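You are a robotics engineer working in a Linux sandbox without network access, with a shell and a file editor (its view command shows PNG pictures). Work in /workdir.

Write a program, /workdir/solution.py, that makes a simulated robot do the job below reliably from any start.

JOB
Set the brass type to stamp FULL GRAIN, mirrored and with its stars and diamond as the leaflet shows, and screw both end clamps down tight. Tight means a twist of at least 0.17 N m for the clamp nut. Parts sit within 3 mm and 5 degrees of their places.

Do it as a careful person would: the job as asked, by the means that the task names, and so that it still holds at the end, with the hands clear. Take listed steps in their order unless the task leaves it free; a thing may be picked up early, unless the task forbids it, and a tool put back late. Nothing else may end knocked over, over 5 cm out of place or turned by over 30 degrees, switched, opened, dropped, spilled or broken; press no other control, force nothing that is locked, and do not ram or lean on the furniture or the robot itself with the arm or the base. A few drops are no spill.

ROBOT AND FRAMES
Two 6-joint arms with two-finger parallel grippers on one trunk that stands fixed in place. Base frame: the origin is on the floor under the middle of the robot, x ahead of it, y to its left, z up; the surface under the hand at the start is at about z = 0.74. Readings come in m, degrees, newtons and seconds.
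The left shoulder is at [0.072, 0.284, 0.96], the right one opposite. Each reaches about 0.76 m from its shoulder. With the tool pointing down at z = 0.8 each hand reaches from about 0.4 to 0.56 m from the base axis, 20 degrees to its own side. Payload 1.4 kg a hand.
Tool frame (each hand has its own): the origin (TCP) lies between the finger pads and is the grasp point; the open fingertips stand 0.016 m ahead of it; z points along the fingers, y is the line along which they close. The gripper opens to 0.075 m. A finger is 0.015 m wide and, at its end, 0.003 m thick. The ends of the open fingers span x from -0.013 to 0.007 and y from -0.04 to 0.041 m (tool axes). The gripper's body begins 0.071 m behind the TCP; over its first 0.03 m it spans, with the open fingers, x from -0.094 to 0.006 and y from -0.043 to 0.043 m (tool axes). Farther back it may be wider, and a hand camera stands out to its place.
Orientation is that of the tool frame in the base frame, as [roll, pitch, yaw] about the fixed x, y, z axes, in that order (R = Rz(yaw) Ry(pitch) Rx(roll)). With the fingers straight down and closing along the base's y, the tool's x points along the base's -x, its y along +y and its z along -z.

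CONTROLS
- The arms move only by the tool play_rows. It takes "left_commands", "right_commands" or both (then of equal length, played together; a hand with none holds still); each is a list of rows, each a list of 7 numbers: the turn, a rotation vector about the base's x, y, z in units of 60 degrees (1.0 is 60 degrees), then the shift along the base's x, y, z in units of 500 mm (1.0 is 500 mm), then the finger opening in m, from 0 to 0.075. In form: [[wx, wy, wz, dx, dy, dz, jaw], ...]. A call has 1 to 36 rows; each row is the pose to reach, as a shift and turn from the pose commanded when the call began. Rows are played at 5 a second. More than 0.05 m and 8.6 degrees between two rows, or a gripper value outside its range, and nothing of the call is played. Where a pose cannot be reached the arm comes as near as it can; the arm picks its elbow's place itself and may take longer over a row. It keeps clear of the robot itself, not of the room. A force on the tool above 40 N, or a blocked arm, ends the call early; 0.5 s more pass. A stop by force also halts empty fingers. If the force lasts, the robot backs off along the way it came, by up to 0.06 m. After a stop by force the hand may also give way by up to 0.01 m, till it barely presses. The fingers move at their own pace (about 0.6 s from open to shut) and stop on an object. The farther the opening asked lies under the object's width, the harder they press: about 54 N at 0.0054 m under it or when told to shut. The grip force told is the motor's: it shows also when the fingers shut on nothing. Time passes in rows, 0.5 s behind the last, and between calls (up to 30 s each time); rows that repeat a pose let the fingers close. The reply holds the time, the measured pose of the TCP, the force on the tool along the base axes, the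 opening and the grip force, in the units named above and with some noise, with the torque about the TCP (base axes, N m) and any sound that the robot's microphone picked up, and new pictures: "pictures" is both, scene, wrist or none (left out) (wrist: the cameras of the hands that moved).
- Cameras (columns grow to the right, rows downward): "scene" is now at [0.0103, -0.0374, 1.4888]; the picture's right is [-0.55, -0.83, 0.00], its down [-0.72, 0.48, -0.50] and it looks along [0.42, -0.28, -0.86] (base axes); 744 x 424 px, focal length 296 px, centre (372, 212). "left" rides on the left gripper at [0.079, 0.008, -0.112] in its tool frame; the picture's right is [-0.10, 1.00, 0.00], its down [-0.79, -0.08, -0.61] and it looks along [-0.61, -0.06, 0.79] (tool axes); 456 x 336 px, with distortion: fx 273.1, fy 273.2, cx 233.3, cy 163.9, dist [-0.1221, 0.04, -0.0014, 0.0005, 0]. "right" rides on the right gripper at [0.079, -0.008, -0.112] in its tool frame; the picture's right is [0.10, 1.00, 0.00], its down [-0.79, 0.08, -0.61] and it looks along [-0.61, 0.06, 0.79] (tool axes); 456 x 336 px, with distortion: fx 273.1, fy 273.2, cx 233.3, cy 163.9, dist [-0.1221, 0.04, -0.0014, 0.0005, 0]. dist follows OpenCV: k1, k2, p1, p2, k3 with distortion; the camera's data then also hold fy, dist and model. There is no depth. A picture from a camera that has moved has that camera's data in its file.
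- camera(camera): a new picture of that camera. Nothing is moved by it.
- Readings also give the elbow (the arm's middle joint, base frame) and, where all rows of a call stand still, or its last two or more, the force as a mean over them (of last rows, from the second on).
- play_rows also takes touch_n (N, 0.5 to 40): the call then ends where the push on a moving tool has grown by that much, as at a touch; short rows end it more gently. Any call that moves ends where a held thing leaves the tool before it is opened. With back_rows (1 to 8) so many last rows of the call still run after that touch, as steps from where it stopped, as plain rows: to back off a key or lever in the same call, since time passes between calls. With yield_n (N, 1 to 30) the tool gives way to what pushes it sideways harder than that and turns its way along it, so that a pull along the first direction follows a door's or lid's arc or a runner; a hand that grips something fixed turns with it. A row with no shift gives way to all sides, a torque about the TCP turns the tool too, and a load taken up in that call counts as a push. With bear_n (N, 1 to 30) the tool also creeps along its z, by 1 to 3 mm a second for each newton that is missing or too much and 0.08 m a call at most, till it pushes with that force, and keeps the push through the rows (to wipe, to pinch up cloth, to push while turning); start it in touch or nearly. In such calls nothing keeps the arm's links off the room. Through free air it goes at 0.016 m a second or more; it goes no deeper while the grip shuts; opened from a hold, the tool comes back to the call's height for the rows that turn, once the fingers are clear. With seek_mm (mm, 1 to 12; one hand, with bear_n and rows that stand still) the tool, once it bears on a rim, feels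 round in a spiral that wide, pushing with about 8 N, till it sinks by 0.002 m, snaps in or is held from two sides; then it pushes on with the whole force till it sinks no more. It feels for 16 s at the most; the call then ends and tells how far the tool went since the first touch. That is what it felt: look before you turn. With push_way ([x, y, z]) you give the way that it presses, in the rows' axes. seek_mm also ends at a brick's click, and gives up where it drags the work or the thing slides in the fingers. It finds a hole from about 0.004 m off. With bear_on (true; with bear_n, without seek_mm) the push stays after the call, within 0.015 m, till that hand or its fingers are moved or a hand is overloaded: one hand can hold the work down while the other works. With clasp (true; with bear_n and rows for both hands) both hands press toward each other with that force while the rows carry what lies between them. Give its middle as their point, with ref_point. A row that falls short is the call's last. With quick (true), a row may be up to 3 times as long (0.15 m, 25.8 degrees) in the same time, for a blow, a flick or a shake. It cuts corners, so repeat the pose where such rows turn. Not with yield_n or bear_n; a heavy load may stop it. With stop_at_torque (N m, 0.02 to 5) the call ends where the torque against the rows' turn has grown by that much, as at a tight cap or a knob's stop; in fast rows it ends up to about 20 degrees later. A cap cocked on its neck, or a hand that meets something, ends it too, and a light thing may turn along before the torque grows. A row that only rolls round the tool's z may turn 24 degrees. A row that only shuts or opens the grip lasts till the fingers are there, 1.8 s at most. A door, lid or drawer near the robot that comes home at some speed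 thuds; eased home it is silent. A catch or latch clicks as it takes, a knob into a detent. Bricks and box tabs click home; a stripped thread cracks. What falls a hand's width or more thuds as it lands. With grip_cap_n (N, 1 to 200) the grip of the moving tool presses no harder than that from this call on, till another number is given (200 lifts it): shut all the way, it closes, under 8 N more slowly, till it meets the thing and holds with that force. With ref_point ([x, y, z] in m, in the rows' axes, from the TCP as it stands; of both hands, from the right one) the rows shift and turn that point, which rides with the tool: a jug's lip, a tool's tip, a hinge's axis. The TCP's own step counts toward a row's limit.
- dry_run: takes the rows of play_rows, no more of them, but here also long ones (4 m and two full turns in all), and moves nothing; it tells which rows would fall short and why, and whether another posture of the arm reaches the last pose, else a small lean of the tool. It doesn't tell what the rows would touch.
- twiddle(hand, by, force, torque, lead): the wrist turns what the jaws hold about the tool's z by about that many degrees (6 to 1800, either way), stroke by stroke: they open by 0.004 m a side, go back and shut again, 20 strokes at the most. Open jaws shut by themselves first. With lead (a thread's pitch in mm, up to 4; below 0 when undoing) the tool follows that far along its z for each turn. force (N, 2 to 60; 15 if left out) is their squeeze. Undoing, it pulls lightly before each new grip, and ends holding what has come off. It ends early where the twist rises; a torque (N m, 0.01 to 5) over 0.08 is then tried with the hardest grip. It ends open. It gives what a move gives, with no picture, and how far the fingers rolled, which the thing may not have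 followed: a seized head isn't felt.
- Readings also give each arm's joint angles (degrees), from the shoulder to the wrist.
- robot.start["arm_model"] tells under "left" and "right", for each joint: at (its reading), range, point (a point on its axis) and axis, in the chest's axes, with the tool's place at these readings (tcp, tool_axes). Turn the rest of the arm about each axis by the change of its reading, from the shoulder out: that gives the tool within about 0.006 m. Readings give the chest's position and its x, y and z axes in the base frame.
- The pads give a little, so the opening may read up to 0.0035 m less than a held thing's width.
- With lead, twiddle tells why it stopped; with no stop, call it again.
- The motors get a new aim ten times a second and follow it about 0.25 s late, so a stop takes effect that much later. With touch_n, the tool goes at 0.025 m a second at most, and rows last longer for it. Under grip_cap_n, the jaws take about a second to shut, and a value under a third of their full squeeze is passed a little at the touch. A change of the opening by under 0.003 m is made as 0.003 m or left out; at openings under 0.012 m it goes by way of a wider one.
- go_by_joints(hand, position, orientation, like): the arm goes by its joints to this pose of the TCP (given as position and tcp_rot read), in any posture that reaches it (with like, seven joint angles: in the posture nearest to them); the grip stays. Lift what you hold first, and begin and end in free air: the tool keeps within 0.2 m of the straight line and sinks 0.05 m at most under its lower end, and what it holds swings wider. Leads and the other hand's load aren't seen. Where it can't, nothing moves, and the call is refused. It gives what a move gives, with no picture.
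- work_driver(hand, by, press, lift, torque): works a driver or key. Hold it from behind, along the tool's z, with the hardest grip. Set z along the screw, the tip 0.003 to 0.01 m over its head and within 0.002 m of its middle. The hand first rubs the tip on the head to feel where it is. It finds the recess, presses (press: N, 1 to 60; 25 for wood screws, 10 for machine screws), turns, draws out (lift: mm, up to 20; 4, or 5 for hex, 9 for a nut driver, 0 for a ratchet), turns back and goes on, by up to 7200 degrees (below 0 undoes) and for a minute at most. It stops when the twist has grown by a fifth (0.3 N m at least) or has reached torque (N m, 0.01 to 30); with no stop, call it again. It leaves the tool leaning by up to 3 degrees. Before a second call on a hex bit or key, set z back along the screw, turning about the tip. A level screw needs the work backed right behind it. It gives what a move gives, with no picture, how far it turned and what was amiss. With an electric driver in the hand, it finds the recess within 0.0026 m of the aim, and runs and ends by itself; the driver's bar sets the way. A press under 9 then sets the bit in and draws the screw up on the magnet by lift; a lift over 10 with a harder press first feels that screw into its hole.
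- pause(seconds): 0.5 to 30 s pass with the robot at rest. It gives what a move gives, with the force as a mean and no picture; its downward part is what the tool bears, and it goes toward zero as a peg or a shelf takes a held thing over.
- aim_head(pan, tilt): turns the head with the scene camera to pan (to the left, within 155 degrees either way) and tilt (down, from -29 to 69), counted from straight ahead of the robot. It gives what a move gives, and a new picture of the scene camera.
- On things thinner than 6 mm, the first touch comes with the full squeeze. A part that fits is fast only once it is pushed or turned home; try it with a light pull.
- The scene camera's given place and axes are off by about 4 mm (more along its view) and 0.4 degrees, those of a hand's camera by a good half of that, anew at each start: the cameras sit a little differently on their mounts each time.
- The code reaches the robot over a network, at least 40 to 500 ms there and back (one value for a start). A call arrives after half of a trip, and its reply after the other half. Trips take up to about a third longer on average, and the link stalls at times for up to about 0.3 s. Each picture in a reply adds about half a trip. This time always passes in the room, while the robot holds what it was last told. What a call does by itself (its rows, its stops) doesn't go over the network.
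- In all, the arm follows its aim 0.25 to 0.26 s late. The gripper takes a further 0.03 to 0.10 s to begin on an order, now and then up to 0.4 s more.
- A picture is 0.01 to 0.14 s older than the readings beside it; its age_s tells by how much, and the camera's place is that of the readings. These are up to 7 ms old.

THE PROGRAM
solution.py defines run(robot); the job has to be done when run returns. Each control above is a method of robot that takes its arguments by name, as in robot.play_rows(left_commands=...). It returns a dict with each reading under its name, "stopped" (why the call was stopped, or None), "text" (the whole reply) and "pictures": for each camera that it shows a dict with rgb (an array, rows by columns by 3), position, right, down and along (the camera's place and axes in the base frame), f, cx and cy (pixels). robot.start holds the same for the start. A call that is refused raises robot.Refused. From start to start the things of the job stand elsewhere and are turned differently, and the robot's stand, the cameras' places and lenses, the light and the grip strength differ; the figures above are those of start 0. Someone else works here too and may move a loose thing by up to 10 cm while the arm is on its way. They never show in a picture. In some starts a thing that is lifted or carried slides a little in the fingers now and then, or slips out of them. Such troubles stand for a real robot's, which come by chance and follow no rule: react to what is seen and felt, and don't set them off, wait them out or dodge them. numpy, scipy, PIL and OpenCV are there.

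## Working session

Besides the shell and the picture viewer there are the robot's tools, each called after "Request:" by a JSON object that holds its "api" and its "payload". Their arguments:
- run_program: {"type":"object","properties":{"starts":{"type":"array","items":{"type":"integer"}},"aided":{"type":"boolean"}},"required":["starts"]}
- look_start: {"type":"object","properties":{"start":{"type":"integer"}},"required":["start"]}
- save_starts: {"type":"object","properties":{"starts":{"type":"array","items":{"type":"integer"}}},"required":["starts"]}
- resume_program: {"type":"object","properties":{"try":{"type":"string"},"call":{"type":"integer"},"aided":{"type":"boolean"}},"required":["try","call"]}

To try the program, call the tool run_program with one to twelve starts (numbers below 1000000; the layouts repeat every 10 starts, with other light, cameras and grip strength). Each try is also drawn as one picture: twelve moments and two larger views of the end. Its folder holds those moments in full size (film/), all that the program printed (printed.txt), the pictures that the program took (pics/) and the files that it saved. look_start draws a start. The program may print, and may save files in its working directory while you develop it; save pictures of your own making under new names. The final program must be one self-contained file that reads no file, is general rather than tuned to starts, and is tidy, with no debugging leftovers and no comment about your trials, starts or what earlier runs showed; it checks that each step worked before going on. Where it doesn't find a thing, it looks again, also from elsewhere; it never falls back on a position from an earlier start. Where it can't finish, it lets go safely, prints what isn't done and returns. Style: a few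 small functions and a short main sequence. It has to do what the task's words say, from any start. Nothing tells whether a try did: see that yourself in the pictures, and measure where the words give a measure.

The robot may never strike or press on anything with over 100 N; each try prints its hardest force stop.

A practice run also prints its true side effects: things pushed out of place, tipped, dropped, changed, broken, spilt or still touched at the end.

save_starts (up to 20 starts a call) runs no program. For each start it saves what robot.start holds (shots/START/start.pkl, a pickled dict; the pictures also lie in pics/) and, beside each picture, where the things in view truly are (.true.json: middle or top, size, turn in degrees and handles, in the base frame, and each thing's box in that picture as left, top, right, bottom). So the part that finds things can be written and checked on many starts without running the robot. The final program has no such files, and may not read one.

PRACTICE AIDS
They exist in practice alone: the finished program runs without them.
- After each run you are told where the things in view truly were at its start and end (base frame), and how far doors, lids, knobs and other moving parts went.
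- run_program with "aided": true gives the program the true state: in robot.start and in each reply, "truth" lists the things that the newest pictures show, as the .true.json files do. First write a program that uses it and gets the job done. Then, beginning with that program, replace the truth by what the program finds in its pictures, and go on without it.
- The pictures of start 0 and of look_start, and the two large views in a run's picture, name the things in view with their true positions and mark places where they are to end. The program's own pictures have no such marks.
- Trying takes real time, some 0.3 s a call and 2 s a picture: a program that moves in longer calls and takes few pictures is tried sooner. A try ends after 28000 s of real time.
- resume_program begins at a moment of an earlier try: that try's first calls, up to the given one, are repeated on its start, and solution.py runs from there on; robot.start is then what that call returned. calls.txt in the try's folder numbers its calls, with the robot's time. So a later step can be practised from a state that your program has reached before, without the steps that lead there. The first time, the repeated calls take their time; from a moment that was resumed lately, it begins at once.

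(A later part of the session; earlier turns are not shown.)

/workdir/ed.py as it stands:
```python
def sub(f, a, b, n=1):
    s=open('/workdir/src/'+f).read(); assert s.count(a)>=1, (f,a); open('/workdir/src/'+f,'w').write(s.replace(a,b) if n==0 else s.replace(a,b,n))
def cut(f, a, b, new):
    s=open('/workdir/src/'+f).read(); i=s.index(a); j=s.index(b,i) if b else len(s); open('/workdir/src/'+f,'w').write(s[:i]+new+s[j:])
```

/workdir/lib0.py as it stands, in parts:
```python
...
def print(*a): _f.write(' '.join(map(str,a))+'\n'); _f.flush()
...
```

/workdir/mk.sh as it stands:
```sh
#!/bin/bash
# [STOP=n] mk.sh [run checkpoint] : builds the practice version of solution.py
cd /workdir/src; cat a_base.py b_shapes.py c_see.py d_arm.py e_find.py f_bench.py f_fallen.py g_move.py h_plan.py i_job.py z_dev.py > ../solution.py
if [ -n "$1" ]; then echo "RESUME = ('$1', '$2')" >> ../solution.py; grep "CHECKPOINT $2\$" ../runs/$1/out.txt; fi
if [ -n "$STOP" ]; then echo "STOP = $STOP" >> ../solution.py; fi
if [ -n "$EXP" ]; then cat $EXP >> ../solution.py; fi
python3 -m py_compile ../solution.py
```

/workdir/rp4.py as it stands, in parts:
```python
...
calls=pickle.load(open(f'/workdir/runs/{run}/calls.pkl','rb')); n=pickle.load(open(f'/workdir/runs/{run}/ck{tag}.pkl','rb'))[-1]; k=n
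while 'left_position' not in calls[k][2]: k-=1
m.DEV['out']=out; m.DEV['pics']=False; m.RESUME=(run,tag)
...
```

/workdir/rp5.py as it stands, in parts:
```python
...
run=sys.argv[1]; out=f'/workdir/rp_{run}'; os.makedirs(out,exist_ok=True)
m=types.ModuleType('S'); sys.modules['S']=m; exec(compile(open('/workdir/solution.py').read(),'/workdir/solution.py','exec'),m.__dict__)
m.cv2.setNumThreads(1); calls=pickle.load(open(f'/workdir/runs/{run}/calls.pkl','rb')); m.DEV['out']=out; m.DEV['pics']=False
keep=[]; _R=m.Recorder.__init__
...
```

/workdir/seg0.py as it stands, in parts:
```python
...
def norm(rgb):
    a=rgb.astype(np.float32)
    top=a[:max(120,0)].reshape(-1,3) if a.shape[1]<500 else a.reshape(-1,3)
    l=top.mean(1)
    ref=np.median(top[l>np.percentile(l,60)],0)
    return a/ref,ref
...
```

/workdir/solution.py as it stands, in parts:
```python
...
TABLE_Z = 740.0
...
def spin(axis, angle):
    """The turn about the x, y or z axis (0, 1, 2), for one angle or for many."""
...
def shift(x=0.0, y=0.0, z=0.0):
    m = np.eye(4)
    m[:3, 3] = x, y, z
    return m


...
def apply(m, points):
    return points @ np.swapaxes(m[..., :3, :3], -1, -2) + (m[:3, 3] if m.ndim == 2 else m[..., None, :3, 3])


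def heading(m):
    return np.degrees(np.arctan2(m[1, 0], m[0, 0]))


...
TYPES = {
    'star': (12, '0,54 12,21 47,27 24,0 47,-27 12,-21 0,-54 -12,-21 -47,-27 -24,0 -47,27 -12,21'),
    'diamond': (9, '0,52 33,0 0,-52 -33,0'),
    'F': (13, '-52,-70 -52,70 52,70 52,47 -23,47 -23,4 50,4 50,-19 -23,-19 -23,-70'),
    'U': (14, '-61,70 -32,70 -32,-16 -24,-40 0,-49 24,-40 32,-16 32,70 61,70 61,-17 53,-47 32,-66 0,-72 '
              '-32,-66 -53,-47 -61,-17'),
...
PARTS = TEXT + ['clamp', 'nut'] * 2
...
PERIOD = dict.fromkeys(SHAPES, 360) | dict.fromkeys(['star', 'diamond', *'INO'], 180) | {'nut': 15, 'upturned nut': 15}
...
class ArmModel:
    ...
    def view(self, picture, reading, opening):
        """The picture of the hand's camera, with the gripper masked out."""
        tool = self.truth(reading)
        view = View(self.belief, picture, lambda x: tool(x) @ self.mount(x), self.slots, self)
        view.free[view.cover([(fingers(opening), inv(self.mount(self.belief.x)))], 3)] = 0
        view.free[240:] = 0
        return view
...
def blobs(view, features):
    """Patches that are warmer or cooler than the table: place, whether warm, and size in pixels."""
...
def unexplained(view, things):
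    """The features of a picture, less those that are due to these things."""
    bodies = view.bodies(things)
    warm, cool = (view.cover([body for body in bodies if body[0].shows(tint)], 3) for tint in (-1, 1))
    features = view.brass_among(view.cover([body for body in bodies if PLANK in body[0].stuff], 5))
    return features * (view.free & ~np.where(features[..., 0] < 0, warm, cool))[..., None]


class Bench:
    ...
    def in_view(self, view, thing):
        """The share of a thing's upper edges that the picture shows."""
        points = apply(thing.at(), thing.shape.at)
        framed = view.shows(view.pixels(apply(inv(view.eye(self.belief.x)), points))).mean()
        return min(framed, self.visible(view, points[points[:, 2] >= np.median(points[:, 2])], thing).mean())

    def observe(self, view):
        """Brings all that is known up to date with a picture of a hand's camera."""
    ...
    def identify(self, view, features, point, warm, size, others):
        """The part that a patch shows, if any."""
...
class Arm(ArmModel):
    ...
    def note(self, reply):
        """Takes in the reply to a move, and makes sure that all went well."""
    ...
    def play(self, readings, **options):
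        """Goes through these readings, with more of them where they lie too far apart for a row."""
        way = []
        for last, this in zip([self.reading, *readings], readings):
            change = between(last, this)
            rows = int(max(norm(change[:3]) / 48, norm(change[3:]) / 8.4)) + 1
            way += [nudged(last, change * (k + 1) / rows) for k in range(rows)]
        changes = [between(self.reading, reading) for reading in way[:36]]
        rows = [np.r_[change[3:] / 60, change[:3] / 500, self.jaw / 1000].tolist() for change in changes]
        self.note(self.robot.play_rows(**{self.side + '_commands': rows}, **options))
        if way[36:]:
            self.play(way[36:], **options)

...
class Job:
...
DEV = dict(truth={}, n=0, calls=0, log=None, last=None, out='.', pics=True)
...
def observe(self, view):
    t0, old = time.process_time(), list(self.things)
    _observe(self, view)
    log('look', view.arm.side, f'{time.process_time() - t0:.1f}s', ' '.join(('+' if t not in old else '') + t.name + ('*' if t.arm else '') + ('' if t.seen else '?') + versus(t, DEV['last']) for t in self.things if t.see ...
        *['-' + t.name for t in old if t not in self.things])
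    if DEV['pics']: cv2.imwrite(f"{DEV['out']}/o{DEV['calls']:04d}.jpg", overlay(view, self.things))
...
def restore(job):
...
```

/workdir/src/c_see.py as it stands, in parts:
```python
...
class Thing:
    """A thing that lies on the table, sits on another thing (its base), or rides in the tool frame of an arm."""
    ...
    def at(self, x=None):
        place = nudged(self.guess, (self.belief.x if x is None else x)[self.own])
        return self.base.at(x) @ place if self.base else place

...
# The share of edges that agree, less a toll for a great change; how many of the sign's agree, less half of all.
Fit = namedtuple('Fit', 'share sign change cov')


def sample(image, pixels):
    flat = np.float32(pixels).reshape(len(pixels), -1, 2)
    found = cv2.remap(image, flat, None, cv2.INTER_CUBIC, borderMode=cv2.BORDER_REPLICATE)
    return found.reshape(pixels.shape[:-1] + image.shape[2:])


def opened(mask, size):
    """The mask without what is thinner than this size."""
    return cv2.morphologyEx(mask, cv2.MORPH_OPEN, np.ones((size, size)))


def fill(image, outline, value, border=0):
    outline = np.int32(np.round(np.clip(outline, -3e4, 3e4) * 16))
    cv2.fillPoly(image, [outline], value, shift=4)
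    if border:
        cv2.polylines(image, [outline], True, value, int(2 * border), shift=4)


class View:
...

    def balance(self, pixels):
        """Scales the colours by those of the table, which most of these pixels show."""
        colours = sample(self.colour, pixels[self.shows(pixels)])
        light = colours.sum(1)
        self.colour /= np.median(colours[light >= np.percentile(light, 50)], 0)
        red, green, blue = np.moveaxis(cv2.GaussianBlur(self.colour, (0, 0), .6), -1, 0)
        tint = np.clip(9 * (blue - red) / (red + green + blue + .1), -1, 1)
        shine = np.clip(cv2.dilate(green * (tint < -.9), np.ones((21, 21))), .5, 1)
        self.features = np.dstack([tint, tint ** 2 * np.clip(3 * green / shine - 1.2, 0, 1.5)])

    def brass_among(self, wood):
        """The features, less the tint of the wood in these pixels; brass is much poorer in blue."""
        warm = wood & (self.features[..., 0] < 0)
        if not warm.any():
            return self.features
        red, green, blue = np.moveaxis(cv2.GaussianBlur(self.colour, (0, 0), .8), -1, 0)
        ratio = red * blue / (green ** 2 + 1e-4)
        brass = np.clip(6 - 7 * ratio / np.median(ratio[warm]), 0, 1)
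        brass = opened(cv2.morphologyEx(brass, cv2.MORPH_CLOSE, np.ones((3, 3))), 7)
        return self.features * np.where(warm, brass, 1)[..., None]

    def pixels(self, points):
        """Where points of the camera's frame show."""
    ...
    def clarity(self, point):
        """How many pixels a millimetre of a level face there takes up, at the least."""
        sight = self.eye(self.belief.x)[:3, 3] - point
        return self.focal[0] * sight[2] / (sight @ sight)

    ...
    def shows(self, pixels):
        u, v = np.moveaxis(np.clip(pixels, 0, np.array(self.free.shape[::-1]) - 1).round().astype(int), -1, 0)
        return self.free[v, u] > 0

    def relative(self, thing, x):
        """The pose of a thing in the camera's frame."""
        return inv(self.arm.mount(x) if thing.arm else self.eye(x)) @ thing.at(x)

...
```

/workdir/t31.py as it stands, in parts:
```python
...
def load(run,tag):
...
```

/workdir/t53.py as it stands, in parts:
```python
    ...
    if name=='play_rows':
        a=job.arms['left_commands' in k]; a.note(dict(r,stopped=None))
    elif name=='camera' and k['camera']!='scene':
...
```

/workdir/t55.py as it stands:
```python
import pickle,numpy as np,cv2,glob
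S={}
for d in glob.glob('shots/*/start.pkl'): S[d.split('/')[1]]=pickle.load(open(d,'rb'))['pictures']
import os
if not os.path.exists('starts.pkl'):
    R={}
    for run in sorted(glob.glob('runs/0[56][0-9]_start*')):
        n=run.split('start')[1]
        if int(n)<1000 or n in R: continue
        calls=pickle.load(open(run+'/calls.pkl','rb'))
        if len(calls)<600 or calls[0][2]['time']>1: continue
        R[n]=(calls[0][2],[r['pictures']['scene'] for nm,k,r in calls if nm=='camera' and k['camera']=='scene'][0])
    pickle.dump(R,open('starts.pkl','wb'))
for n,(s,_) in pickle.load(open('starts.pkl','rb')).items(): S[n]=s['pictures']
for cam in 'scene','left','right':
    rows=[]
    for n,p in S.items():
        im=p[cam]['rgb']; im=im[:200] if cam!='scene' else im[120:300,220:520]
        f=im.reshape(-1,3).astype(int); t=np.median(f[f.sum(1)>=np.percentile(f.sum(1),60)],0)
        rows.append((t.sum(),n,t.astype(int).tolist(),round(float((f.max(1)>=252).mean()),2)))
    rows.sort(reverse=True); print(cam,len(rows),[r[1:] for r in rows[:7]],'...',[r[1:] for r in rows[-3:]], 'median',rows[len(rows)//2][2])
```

```bash
cd /workdir; sed -i "s/if int(n)<1000 or n in R: continue/if int(n)<1000 or n in R or not os.path.exists(run+'\/calls.pkl'): continue/" t55.py; python3 t55.py
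```

```text
scene 129 [('2054', [245, 238, 220], 0.12), ('6023', [247, 234, 211], 0.18), ('6039', [235, 228, 204], 0.06), ('44', [231, 226, 206], 0.05), ('14', [239, 220, 196], 0.03), ('6000', [228, 215, 202], 0.07), ('74', [233, 213, 191], 0.08)] ... [('6033', [148, 146, 131], 0.0), ('6046', [146, 137, 123], 0.0), ('6056', [138, 131, 117], 0.0)] median [205, 188, 162]
left 129 [('6016', [253, 236, 221], 0.26), ('6009', [241, 234, 219], 0.08), ('3134', [252, 235, 207], 0.21), ('3101', [252, 230, 206], 0.21), ('4010', [253, 233, 198], 0.24), ('33', [248, 232, 201], 0.07), ('2054', [236, 227, 214], 0.01)] ... [('6030', [164, 153, 138], 0.0), ('5909', [144, 142, 130], 0.0), ('6045', [147, 131, 115], 0.0)] median [206, 195, 176]
right 129 [('5676', [255, 255, 255], 0.84), ('5454', [255, 255, 254], 0.62), ('3134', [255, 252, 219], 0.36), ('44', [247, 242, 221], 0.15), ('6027', [253, 228, 199], 0.26), ('4454', [242, 229, 204], 0.04), ('6055', [235, 225, 206], 0.09)] ... [('6058', [161, 149, 128], 0.0), ('6059', [152, 145, 128], 0.0), ('6024', [154, 145, 126], 0.0)] median [205, 181, 151]
```

```bash
cd /workdir; cp -r src old/src_064; cat > t56.py <<'P'
# chroma of unclipped table pixels in the overexposed runs
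import pickle,numpy as np,cv2
for run,s in ('064_start5676','right'),('064_start5454','right'),('064_start5676','left'):
    calls=pickle.load(open(f'runs/{run}/calls.pkl','rb'))
    ims=[r['pictures'][s]['rgb'][:240] for n,k,r in calls if n=='camera' and k['camera']==s][:60:6]
    print(run,s,np.bincount(ims[1][...,0].ravel(),minlength=256)[240:])
    for im in ims[:8]:
        c=((np.float32(im[8:240:5,8:450:5])/255)**2.2).reshape(-1,3); out=[]
        for lo,hi in (.3,.5),(.5,.7),(.7,.9):
            k=c[(c[:,0]>lo)&(c[:,0]<hi)&(c[:,2]>.4*c[:,0])&(c[:,2]<.9*c[:,0])]
            out.append((len(k),np.median(k/k[:,:1],0)[1:].round(2).tolist()) if len(k) else None)
        print('  ',np.median(c[c.sum(1)>=np.median(c.sum(1))],0).round(2),[(o[0],[round(x,2) for x in o[1]]) for o in out if o])
P
python3 t56.py
```

```text
064_start5676 right [  303   301   349   376   365   390   525   555   737  1102  1925  3467
  6079  9044 11819 46070]
   [1.   1.   0.99] [(62, [0.9, 0.79]), (81, [0.87, 0.72]), (156, [0.87, 0.7])]
   [1.   1.   0.98] [(36, [0.83, 0.62]), (46, [0.85, 0.67]), (126, [0.87, 0.69])]
   [1.   1.   0.98] [(119, [0.87, 0.66]), (175, [0.87, 0.66]), (120, [0.86, 0.69])]
   [1.   0.97 0.86] [(39, [0.84, 0.66]), (86, [0.85, 0.66]), (133, [0.85, 0.66])]
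   [1.   1.   0.99] [(89, [0.85, 0.65]), (112, [0.85, 0.65]), (95, [0.85, 0.65])]
   [1.   1.   0.99] [(42, [0.87, 0.67]), (56, [0.85, 0.65]), (100, [0.87, 0.66])]
   [1.   1.   0.99] [(26, [0.87, 0.7]), (41, [0.86, 0.66]), (89, [0.86, 0.67])]
   [1.   1.   0.94] [(155, [0.87, 0.67]), (149, [0.88, 0.68]), (125, [0.86, 0.67])]
064_start5454 right [  480   417   371   364   406   429   452   421   480   481   452   500
   575  1683  6877 20408]
   [1.   0.99 0.86] [(153, [0.89, 0.64]), (332, [0.9, 0.64]), (356, [0.9, 0.66])]
   [0.98 0.91 0.69] [(175, [0.89, 0.65]), (367, [0.9, 0.65]), (666, [0.91, 0.67])]
   [0.95 0.86 0.63] [(44, [0.88, 0.63]), (121, [0.9, 0.66]), (1456, [0.9, 0.65])]
   [0.66 0.6  0.44] [(823, [0.88, 0.63]), (824, [0.89, 0.64]), (731, [0.9, 0.66])]
   [0.97 0.88 0.67] [(239, [0.88, 0.61]), (189, [0.9, 0.64]), (679, [0.91, 0.66])]
   [0.72 0.66 0.49] [(375, [0.89, 0.63]), (1327, [0.9, 0.65]), (1311, [0.9, 0.66])]
   [1.   0.99 0.77] [(136, [0.9, 0.65]), (273, [0.9, 0.64]), (529, [0.9, 0.66])]
   [0.82 0.74 0.55] [(454, [0.88, 0.64]), (1058, [0.9, 0.65]), (926, [0.9, 0.68])]
064_start5676 left [ 233  185  216  200  215  209  237  269  318  347  392  410  439  875
 1845 7355]
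   [0.77 0.66 0.54] [(297, [0.85, 0.67]), (829, [0.85, 0.68]), (1402, [0.85, 0.69])]
   [0.66 0.57 0.46] [(333, [0.84, 0.68]), (394, [0.85, 0.68]), (418, [0.85, 0.68])]
   [0.74 0.64 0.51] [(204, [0.83, 0.64]), (592, [0.85, 0.67]), (1478, [0.85, 0.67])]
   [0.65 0.55 0.45] [(570, [0.85, 0.65]), (922, [0.85, 0.67]), (621, [0.85, 0.68])]
   [0.67 0.58 0.48] [(639, [0.85, 0.67]), (940, [0.85, 0.7]), (746, [0.86, 0.71])]
   [0.62 0.54 0.44] [(398, [0.85, 0.69]), (634, [0.85, 0.68]), (390, [0.86, 0.7])]
   [0.59 0.51 0.4 ] [(440, [0.84, 0.65]), (1888, [0.85, 0.67]), (33, [0.87, 0.77])]
   [0.69 0.6  0.51] [(526, [0.84, 0.64]), (1037, [0.85, 0.67]), (832, [0.87, 0.76])]
```

```bash
cd /workdir; python3 - <<'P'
from ed import *
f='c_see.py'
cut(f,'    def balance(self, pixels):','    def brass_among','''    def white(self, pixels):
        """The colour of the table, which most of these pixels show; where it is burnt out, shadows tell its hue."""
        colours = sample(self.colour, pixels[self.shows(pixels)])
        light = colours.sum(1)
        white = np.median(colours[light >= np.percentile(light, 50)], 0)
        red, _, blue = np.moveaxis(self.colour, -1, 0)
        shadows = self.colour[(red > .5) & (red < .9) & (blue > .4 * red) & (blue < .9 * red)]
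        if white[0] > BURNT and len(shadows) > 50:
            hue = np.median(shadows / shadows[:, :1], 0)
            white = hue * max(white / hue)
        return white

    def balance(self, pixels):
        """Scales the colours by those of the table, and works out the features. What is burnt out amid brass is a sign."""
        burnt, white = self.colour > BURNT, self.white(pixels)
        self.colour /= white
        self.colour = np.maximum(self.colour, burnt * np.minimum(self.colour.max(2, keepdims=True), 1))
        self.dazzled = white[2] > .8
        red, green, blue = np.moveaxis(cv2.GaussianBlur(self.colour, (0, 0), .6), -1, 0)
        tint = np.clip(9 * (blue - red) / (red + green + blue + .1), -1, 1)
        tint[burnt[..., 0] & (closed(np.uint8(tint < -.9), 15) > 0)] = -1
        shine = np.clip(cv2.dilate(green * (tint < -.9), np.ones((21, 21))), .5, 1)
        self.features = np.dstack([tint, tint ** 2 * np.clip(3 * green / shine - 1.2, 0, 1.5)])

''')
sub(f,'def fill(','''def closed(mask, size):
    """The mask without the gaps that are thinner than this size."""
    return cv2.morphologyEx(mask, cv2.MORPH_CLOSE, np.ones((size, size)))


def fill(''')
sub(f,'opened(cv2.morphologyEx(brass, cv2.MORPH_CLOSE, np.ones((3, 3))), 7)','opened(closed(brass, 3), 7)')
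sub(f,"Fit = namedtuple('Fit', 'share sign change cov')\n","Fit = namedtuple('Fit', 'share sign change cov')\nBURNT = .94  # A colour above this may be any brighter.\n")
P
./mk.sh; cat > t57.py <<'P'
# t57.py run upto [gain] [solution]: on recorded looks, how often parts at their true places are located, and identified from scratch
import sys,pickle,types,re,collections,numpy as np,cv2,copy,os
run,upto=sys.argv[1],int(sys.argv[2]); gain=float(sys.argv[3]) if len(sys.argv)>3 else 1; sol=sys.argv[4] if len(sys.argv)>4 else '/workdir/solution.py'
m=types.ModuleType('S'); sys.modules['S']=m; exec(compile(open(sol).read(),sol,'exec'),m.__dict__); cv2.setNumThreads(1)
globals().update({k:v for k,v in vars(m).items() if k[0]!='_'})
calls=pickle.load(open(f'/workdir/runs/{run}/calls.pkl','rb')); n=pickle.load(open(f'/workdir/runs/{run}/ck0.pkl','rb'))[-1]; k=n
while 'left_position' not in calls[k][2]: k-=1
class R: start=calls[k][2]; Refused=RuntimeError
m.DEV['log']=open(os.devnull,'w'); m.RESUME=(run,'0'); m.DEV['pics']=False; job=Job(R); restore(job); B=job.bench
truth=pickle.load(open('/workdir/truths.pkl','rb'))[int(run[-1])]
for name,x,y,yaw in truth: B.things.append(Thing(B.belief,name,shift(x,y,TABLE_Z)@spin(2,yaw),[1,1,.1,.05,.05,1*(name!='nut')]))
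seen=collections.defaultdict(list); found=collections.defaultdict(list); tiles=[]
B.discover=lambda *a:None
for i in range(n+1,upto):
    name,k,r=calls[i]; m.DEV['calls']=i
    if name=='play_rows': job.arms['left_commands' in k].note(dict(r,stopped=None))
    elif name=='camera' and k['camera']!='scene':
        a=job.arms[k['camera']=='left']; p=dict(r['pictures'][a.side]); p['rgb']=np.uint8(np.clip(p['rgb']*gain**(1/2.2),0,255))
        v=a.view(p,a.reading,a.opening); B.observe(v)
        if a.side!='right': continue
        for t in list(B.things):
            if t.name in PARTS and B.in_view(v,t)>.95 and v.clarity(t.at()[:3,3])>.9:
                kind='type' if t.name in TYPES else t.name; seen[kind].append(t.seen or 0)
                if len(found[kind])<40:
                    others=[o for o in B.things if o is not t]; f=unexplained(v,others); x,c=B.belief.x.copy(),B.belief.cov.copy(); res='none'
                    for point,warm,size in blobs(v,f):
                        if norm((point-t.at()[:3,3])[:2])<30 and (q:=B.identify(v,f,point,warm,size,others)):
                            d=(heading(q.at())-heading(t.at())+8)%PERIOD[t.name]
                            res='ok' if q.name==t.name and norm((q.at()-t.at())[:2,3])<4 and (d<16 or kind=='nut') else 'WRONG '+t.name+'>'+q.name; break
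                    B.belief.x,B.belief.cov=x,c; found[kind].append(res)
                    if res!='ok' or not t.seen:
                        u=np.int32(v.pixels(apply(v.relative(t,x),t.shape.middle[None]))[0]); pad=lambda im:cv2.copyMakeBorder(im,40,40,40,40,0)[u[1]:u[1]+80,u[0]:u[0]+80]
                        fe=np.uint8(np.clip(np.dstack([v.features[...,0],v.features[...,1]/1.5,-v.features[...,0]]),0,1)*255)
                        tile=cv2.resize(np.hstack([pad(p['rgb'][...,::-1].copy()),pad(fe)]),None,fx=1.5,fy=1.5); cv2.putText(tile,f'{i} {res} {float(t.seen or 0):.2f}',(2,12),0,.45,(0,160,0),1); tiles.append(tile)
for k in seen: print(k,'located',np.mean(np.array(seen[k])>0).round(2),len(seen[k]),'median share',np.median(seen[k]).round(2),dict(collections.Counter(found[k])))
if tiles: tiles=(tiles+[tiles[0]*0]*6)[:min(36,(len(tiles)+5)//6*6)]; cv2.imwrite(f'v/t{run[-4:]}.png',np.vstack([np.hstack(tiles[i:i+6]) for i in range(0,len(tiles),6)]))
P
python3 - <<'P'
import json,glob,pickle
T={}
def tname(n): return {'end clamp': 'clamp', 'clamp nut': 'nut', 'star type': 'star', 'diamond type': 'diamond'}.get(n, n[7].upper() if n.startswith('letter') else n)
for f in glob.glob('/workdir/shots/*/pics/*.true.json'):
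    L=int(f.split('/')[3])%10; d=json.load(open(f)); d=d if isinstance(d,list) else d.get('things',d)
    for t in d:
        n=tname(t['name'])
        if n in ('clamp','nut','star','diamond',*'FULGRAIN'): T.setdefault(L,{})[(n,round(t['centre'][0],2),round(t['centre'][1],2))]=(n,t['centre'][0]*1000,t['centre'][1]*1000,t['yaw'])
pickle.dump({k:list(v.values()) for k,v in T.items()},open('/workdir/truths.pkl','wb')); print({k:len(v) for k,v in T.items()})
P
export OMP_NUM_THREADS=1 OPENBLAS_NUM_THREADS=1; python3 t57.py 064_start5676 400 1 runs/064_start5676/solution.py > /tmp/o1 2>&1 & sleep 20; python3 t57.py 064_start5676 400 > /tmp/o2 2>&1; wait; tail -5 /tmp/o1 /tmp/o2
```

```text
{6: 17, 3: 19, 7: 16, 9: 16, 5: 16, 4: 16, 1: 16, 2: 16, 0: 16, 8: 16}tail: option used in invalid context -- 5
```

```bash
cd /workdir; cat /tmp/o1; echo; cat /tmp/o2; python3 -c "
import pickle; T=pickle.load(open('truths.pkl','rb'))
print(sorted((n,round(x),round(y)) for n,x,y,_ in T[6])); print(sorted((n,round(x),round(y)) for n,x,y,_ in T[3]))"
```

```text
Traceback (most recent call last):
  File "/workdir/t57.py", line 6, in <module>
    calls=pickle.load(open(f'/workdir/runs/{run}/calls.pkl','rb')); n=pickle.load(open(f'/workdir/runs/{run}/ck0.pkl','rb'))[-1]; k=n
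                      ~~~~^^^^^^^^^^^^^^^^^^^^^^^^^^^^^^^^^^^^^^^
FileNotFoundError: [Errno 2] No such file or directory: '/workdir/runs/<function run at 0x7f3abf094ea0>/calls.pkl'

Traceback (most recent call last):
  File "/workdir/t57.py", line 6, in <module>
    calls=pickle.load(open(f'/workdir/runs/{run}/calls.pkl','rb')); n=pickle.load(open(f'/workdir/runs/{run}/ck0.pkl','rb'))[-1]; k=n
                      ~~~~^^^^^^^^^^^^^^^^^^^^^^^^^^^^^^^^^^^^^^^
FileNotFoundError: [Errno 2] No such file or directory: '/workdir/runs/<function run at 0x7fe3770d8f40>/calls.pkl'
[('A', 512, -93), ('F', 567, -10), ('G', 386, -68), ('I', 720, -214), ('L', 390, 83), ('L', 541, 94), ('L', 541, 95), ('N', 250, -224), ('R', 624, -142), ('U', 617, -244), ('clamp', 369, 193), ('clamp', 625, -44), ('diamond', 532, 180), ('nut', 379, -18), ('nut', 522, 237), ('star', 366, -349), ('star', 617, 22)]
[('A', 694, -236), ('A', 694, -235), ('F', 353, -252), ('G', 336, -67), ('I', 672, -297), ('L', 416, 15), ('L', 597, 32), ('N', 695, -74), ('N', 696, -73), ('R', 567, -33), ('U', 353, -180), ('clamp', 429, 173), ('clamp', 466, 336), ('diamond', 493, -338), ('nut', 449, 67), ('nut', 464, 253), ('nut', 465, 253), ('star', 611, 107), ('star', 646, -3)]
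```

```bash
cd /workdir; python3 - <<'P'
import pickle,numpy as np
T=pickle.load(open('truths.pkl','rb'))
for k,v in T.items():
    o=[]
    for t in v:
        if all(np.hypot(t[1]-u[1],t[2]-u[2])>8 for u in o): o.append(t)
    T[k]=o
pickle.dump(T,open('truths.pkl','wb'))
P
sed -i "s/if k\[0\]!='_'})/if k[0]!='_' and k!='run'})/" t57.py
export OMP_NUM_THREADS=1 OPENBLAS_NUM_THREADS=1; python3 t57.py 064_start5676 300 1 runs/064_start5676/solution.py > /tmp/o1 2>&1; python3 t57.py 064_start5676 300 > /tmp/o2 2>&1;  cat /tmp/o1; echo; cat /tmp/o2
```

```text
type located 0.97 62 median share 0.91 {'none': 32, 'WRONG F>R': 2, 'ok': 5, 'WRONG R>R': 1}
clamp located 1.0 5 median share 0.78 {'none': 5}
nut located 1.0 1 median share 0.93 {'none': 1}

type located 0.97 62 median share 0.92 {'ok': 36, 'WRONG U>F': 1, 'none': 2, 'WRONG R>R': 1}
clamp located 1.0 5 median share 0.78 {'none': 5}
nut located 1.0 1 median share 0.78 {'none': 1}
```

View /workdir/v/t5676.png

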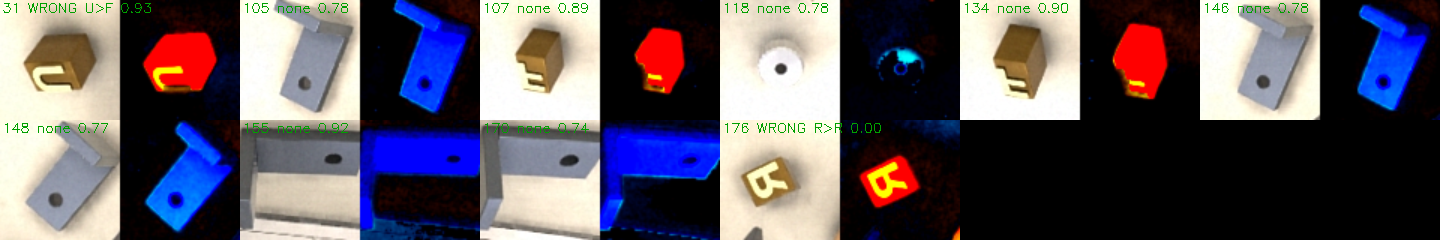

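```bash
cd /workdir; python3 - <<'P'
s=open('t57.py').read()
s=s.replace("    if name=='play_rows': job.arms['left_commands' in k].note(dict(r,stopped=None))","""    if name=='play_rows':
        job.arms['left_commands' in k].note(dict(r,stopped=None))
        if list(k.values())[0][0][6]==0: B.things=[t for t in B.things if t.name not in TYPES]""")
s=s.replace("for i in range(n+1,upto):","""if not upto: upto=pickle.load(open(f'/workdir/runs/{run}/ck12.pkl','rb'))[-1]
blue={s:np.median([np.percentile(r['pictures'][s]['rgb'][:170,:,2],75) for nm,k,r in calls if nm=='camera' and k['camera']==s]) for s in ('left','right')}
for i in range(n+1,upto):""")
s=s.replace("p['rgb']*gain**(1/2.2)","p['rgb']*(1 if gain==1 else gain**(1/2.2)*255/blue[a.side])").replace("        if a.side!='right': continue\n","")
open('t57.py','w').write(s)
P
export OMP_NUM_THREADS=1 OPENBLAS_NUM_THREADS=1
(for r in 064_start5232 064_start5909; do echo $r; python3 t57.py $r 0 1 ; done > /tmp/o1 2>&1) & (sleep 100; for r in 064_start5232 064_start5909; do echo $r; python3 t57.py $r 0 1.15; cp v/t${r: -4}.png v/g${r: -4}.png; done > /tmp/o2 2>&1); wait;  cat /tmp/o1; echo; cat /tmp/o2; python3 -c "
import cv2,numpy as np; cv2.imwrite('v/a.png',np.vstack([cv2.imread('v/g5232.png')[:480],cv2.imread('v/g5909.png')[:480]]))"
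```

```text
064_start5232
type located 1.0 18 median share 0.97 {'ok': 16, 'none': 2}
clamp located 0.86 7 median share 0.78 {'none': 7}
nut located 1.0 15 median share 0.95 {'none': 15}
064_start5909
type located 0.95 21 median share 0.95 {'ok': 19, 'none': 2}
clamp located 1.0 2 median share 0.92 {'none': 2}
nut located 1.0 5 median share 0.92 {'none': 5}

064_start5232
type located 1.0 18 median share 0.98 {'ok': 16, 'none': 2}
clamp located 0.86 7 median share 0.8 {'none': 7}
nut located 0.93 14 median share 0.59 {'none': 14}
064_start5909
type located 0.95 21 median share 0.95 {'ok': 18, 'WRONG U>L': 1, 'none': 2}
clamp located 1.0 2 median share 0.92 {'none': 2}
nut located 1.0 5 median share 0.59 {'none': 5}
```

View /workdir/v/a.png

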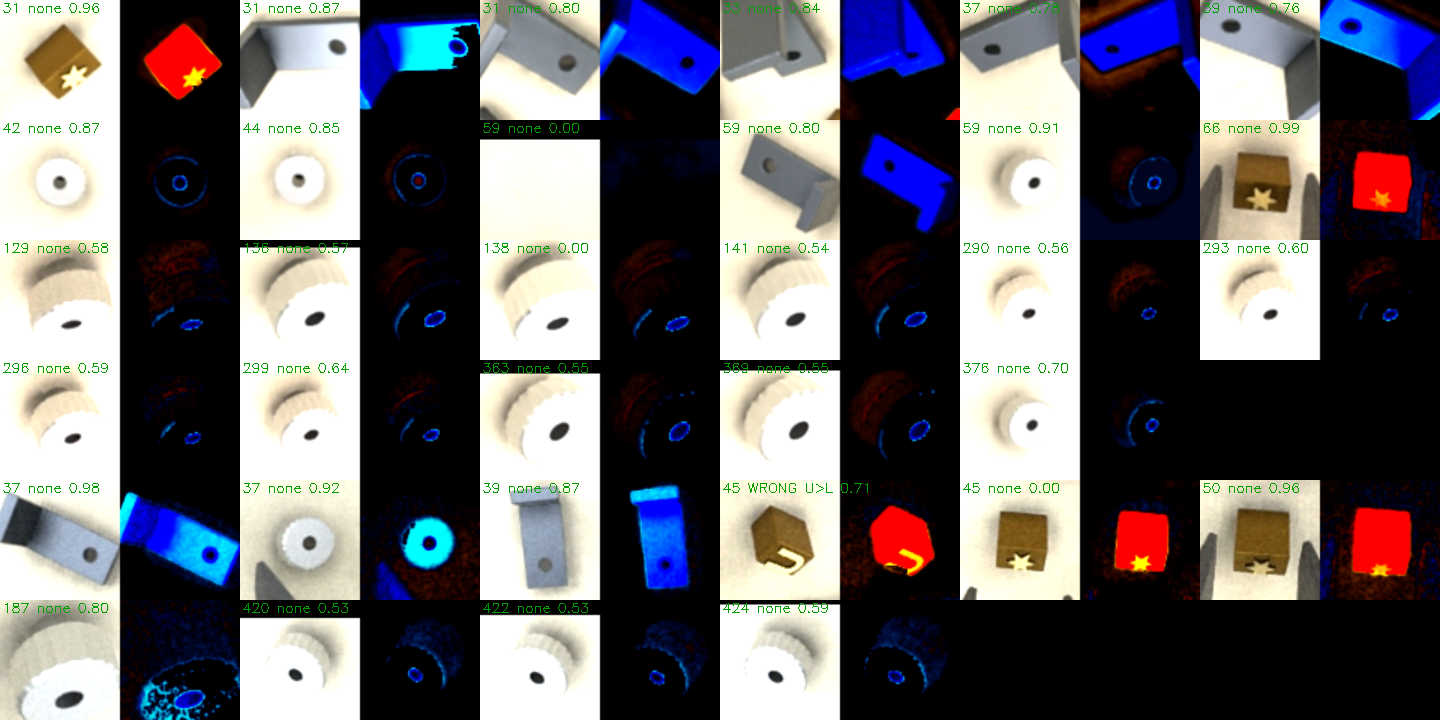

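```bash
cd /workdir; ls; wc -l src/*.py; cat fin.sh; cat mk.sh; cat src/a_base.py
```

```text
__pycache__
body.py
cal0.py
cal1.py
cal2.py
cal3.py
dev.py
ds
dump.py
ed.py
fin.sh
geo1.py
geo2.py
gl1.py
gl2.py
glyphs.pkl
hp.pkl
kin.py
lg.sh
lib0.py
mk.sh
mo.sh
mont.py
old
out.txt
ov.sh
pics
replay.py
rp
rp2.py
rp3.py
rp4.py
rp5.py
rp_057_start2054
rp_057_start2077
rp_057_start2088
rp_059_start3134
rp_059_start3145
rp_059_start3156
rp_059_start3167
rp_062_start4343
rp_062_start4565
rp_062_start4676
runs
runs_005_start12.pkl
runs_005_start5.pkl
safe_053.py
seg0.py
shots
solution.py
src
start0
starts.pkl
t0.py
t1.py
t10.py
t11.py
t12.py
t13.py
t14.py
t15.py
t16.py
t17.py
t18.py
t19.py
t2.py
t20.py
t21.py
t22.py
t23.py
t24.py
t25.py
t26.py
t27.py
t28.py
t29.py
t3.py
t30.py
t31.py
t32.py
t33.py
t34.py
t35.py
t36.py
t37.py
t38.py
t39.py
t4.py
t40.py
t41.py
t42.py
t43.py
t44.py
t45.py
t46.py
t47.py
t48.py
t49.py
t5.py
t50.py
t51.py
t52.py
t53.py
t54.py
t55.py
t56.py
t57.py
t6.py
t7.py
t8.py
t9.py
truths.pkl
v
vis0.py
zoom.py
   130 src/a_base.py
   222 src/b_shapes.py
   276 src/c_see.py
    90 src/d_arm.py
   112 src/e_find.py
   194 src/f_bench.py
    79 src/f_fallen.py
   174 src/g_move.py
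   193 src/h_plan.py
   430 src/i_job.py
    34 src/x_dbg.py
    20 src/x_drop.py
    30 src/x_drop2.py
    32 src/x_exp.py
    18 src/x_nut.py
     4 src/x_pop.py
    20 src/x_seek.py
    17 src/x_settle.py
    59 src/x_survey.py
   111 src/z_dev.py
  2245 total
#!/bin/bash
# builds the final solution.py
cd /workdir/src; python3 - <<'P'
import re
parts=[open(f+'.py').read().strip('\n') for f in 'a_base b_shapes c_see d_arm e_find f_bench f_fallen g_move h_plan i_job'.split()]
s='\n\n\n'.join(parts)+'\n'
s=re.sub(r'(?m)^ *log\(.*\n','',s)
open('../solution.py','w').write(s)
P
cd ..; python3 -m py_compile solution.py; python3 -m pyflakes solution.py 2>/dev/null; wc -l solution.py; awk 'length>130' solution.py | wc -l
#!/bin/bash
# [STOP=n] mk.sh [run checkpoint] : builds the practice version of solution.py
cd /workdir/src; cat a_base.py b_shapes.py c_see.py d_arm.py e_find.py f_bench.py f_fallen.py g_move.py h_plan.py i_job.py z_dev.py > ../solution.py
if [ -n "$1" ]; then echo "RESUME = ('$1', '$2')" >> ../solution.py; grep "CHECKPOINT $2\$" ../runs/$1/out.txt; fi
if [ -n "$STOP" ]; then echo "STOP = $STOP" >> ../solution.py; fi
if [ -n "$EXP" ]; then cat $EXP >> ../solution.py; fi
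python3 -m py_compile ../solution.py
"""Sets FULL GRAIN in the type holder and screws both end clamps down.

Lengths are in mm and angles in degrees; poses are 4 x 4 matrices. The arms' readings are some
degrees off, so a Kalman filter learns their errors, together with the places of the things, from
the edges that the hand cameras see. Every grasp is planned against a model of the table.
"""
import functools
import itertools
from collections import namedtuple

import cv2
import numpy as np
from numpy.linalg import inv, norm
from scipy.ndimage import find_objects, label
from scipy.spatial import ConvexHull
from scipy.spatial.transform import Rotation

TABLE_Z = 740.0


class Trouble(Exception):
    """A step did not work out, and may be tried again."""


class Hopeless(Exception):
    """The job cannot be finished."""


# ---------------------------------------------------------------- poses

def pose(xyz=(0, 0, 0), turn=(0, 0, 0)):
    """The pose with this position and this rotation vector."""
    m = np.eye(4)
    m[:3, :3] = cv2.Rodrigues(np.radians(np.array(turn, float)))[0]
    m[:3, 3] = xyz
    return m


def six(m):
    """Position and rotation vector of a pose."""
    return np.r_[m[:3, 3], Rotation.from_matrix(m[:3, :3]).as_rotvec(degrees=True)]


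def spin(axis, angle):
    """The turn about the x, y or z axis (0, 1, 2), for one angle or for many."""
    a = np.radians(angle)
    m = np.tile(np.eye(4), np.shape(a) + (1, 1))
    i, j = (axis + 1) % 3, (axis + 2) % 3
    m[..., i, i] = m[..., j, j] = np.cos(a)
    m[..., j, i], m[..., i, j] = np.sin(a), -np.sin(a)
    return m


def shift(x=0.0, y=0.0, z=0.0):
    m = np.eye(4)
    m[:3, 3] = x, y, z
    return m


def nudged(m, change):
    """The pose shifted, and turned about its own origin, along the outer axes."""
    out = pose(turn=change[3:]) @ m
    out[:3, 3] = m[:3, 3] + change[:3]
    return out


def between(a, b):
    """The change that nudges pose a to pose b."""
    return np.r_[b[:3, 3] - a[:3, 3], six(b @ inv(a))[3:]]


def apply(m, points):
    return points @ np.swapaxes(m[..., :3, :3], -1, -2) + (m[:3, 3] if m.ndim == 2 else m[..., None, :3, 3])


def heading(m):
    return np.degrees(np.arctan2(m[1, 0], m[0, 0]))


def tilt(m):
    return np.degrees(np.arccos(np.clip(m[2, 2], -1, 1)))


def far(point, others):
    return all(norm(point - other) > 18 for other in others)


def unit(v):
    return v / (norm(v, axis=-1, keepdims=True) + 1e-12)


# ---------------------------------------------------------------- kinematics

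DOWN = spin(1, 180)
AXES = 2, 1, 1, 1, 2, 0
LINKS = [shift(20), shift(z=264) @ spin(1, -90), shift(245, 0, 60), shift(74.1), shift(),
         spin(1, 90) @ shift(44, 0, 166.2)]
LOWEST, HIGHEST = np.array([[-120, -60, 32, -86, -80, -115], [120, 115, 165, 86, 80, 115.0]])


def chain(root, q):
    """The frames of the six joints and, last, that of the tool."""
    frames = [root]
    for k in range(6):
        frames.append(frames[-1] @ spin(AXES[k], q[..., k]) @ LINKS[k])
    return frames


def joints(root, tool):
    """The joint angles for one or many poses of the tool; the elbow is under 15 if out of reach."""
    tool = inv(root) @ tool
    wrist = tool[..., :3, 3] - 44 * tool[..., :3, 0] - 166.2 * tool[..., :3, 2]
    yaw = np.degrees(np.arctan2(wrist[..., 1], wrist[..., 0]))
    hand = spin(2, -yaw) @ tool
    side, pitch = np.arcsin(hand[..., 1, 2]), np.arctan2(-hand[..., 2, 2], hand[..., 0, 2])
    out = np.hypot(wrist[..., 0], wrist[..., 1]) - 20 - 74.1 * np.cos(pitch)
    up = wrist[..., 2] + 74.1 * np.sin(pitch)
    upper, fore = 264, np.hypot(245, 60)
    bend = np.arccos(np.clip((out ** 2 + up ** 2 - upper ** 2 - fore ** 2) / (2 * upper * fore), -1, 1))
    lift = np.arctan2(out, up) - np.arctan2(fore * np.sin(bend), upper + fore * np.cos(bend))
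    elbow = bend + np.arctan2(60, 245)
    rest = spin(2, -np.degrees(side)) @ spin(1, -np.degrees(pitch)) @ hand
    roll = np.arctan2(rest[..., 2, 1], rest[..., 1, 1])
    return np.stack([yaw, *np.degrees([lift, elbow, pitch - lift - elbow + np.pi / 2, side, roll])], -1)


def leeway(q):
    """How far the joints are from the ends of their useful ranges."""
    return np.minimum(q - LOWEST, HIGHEST - q).min(-1)
```

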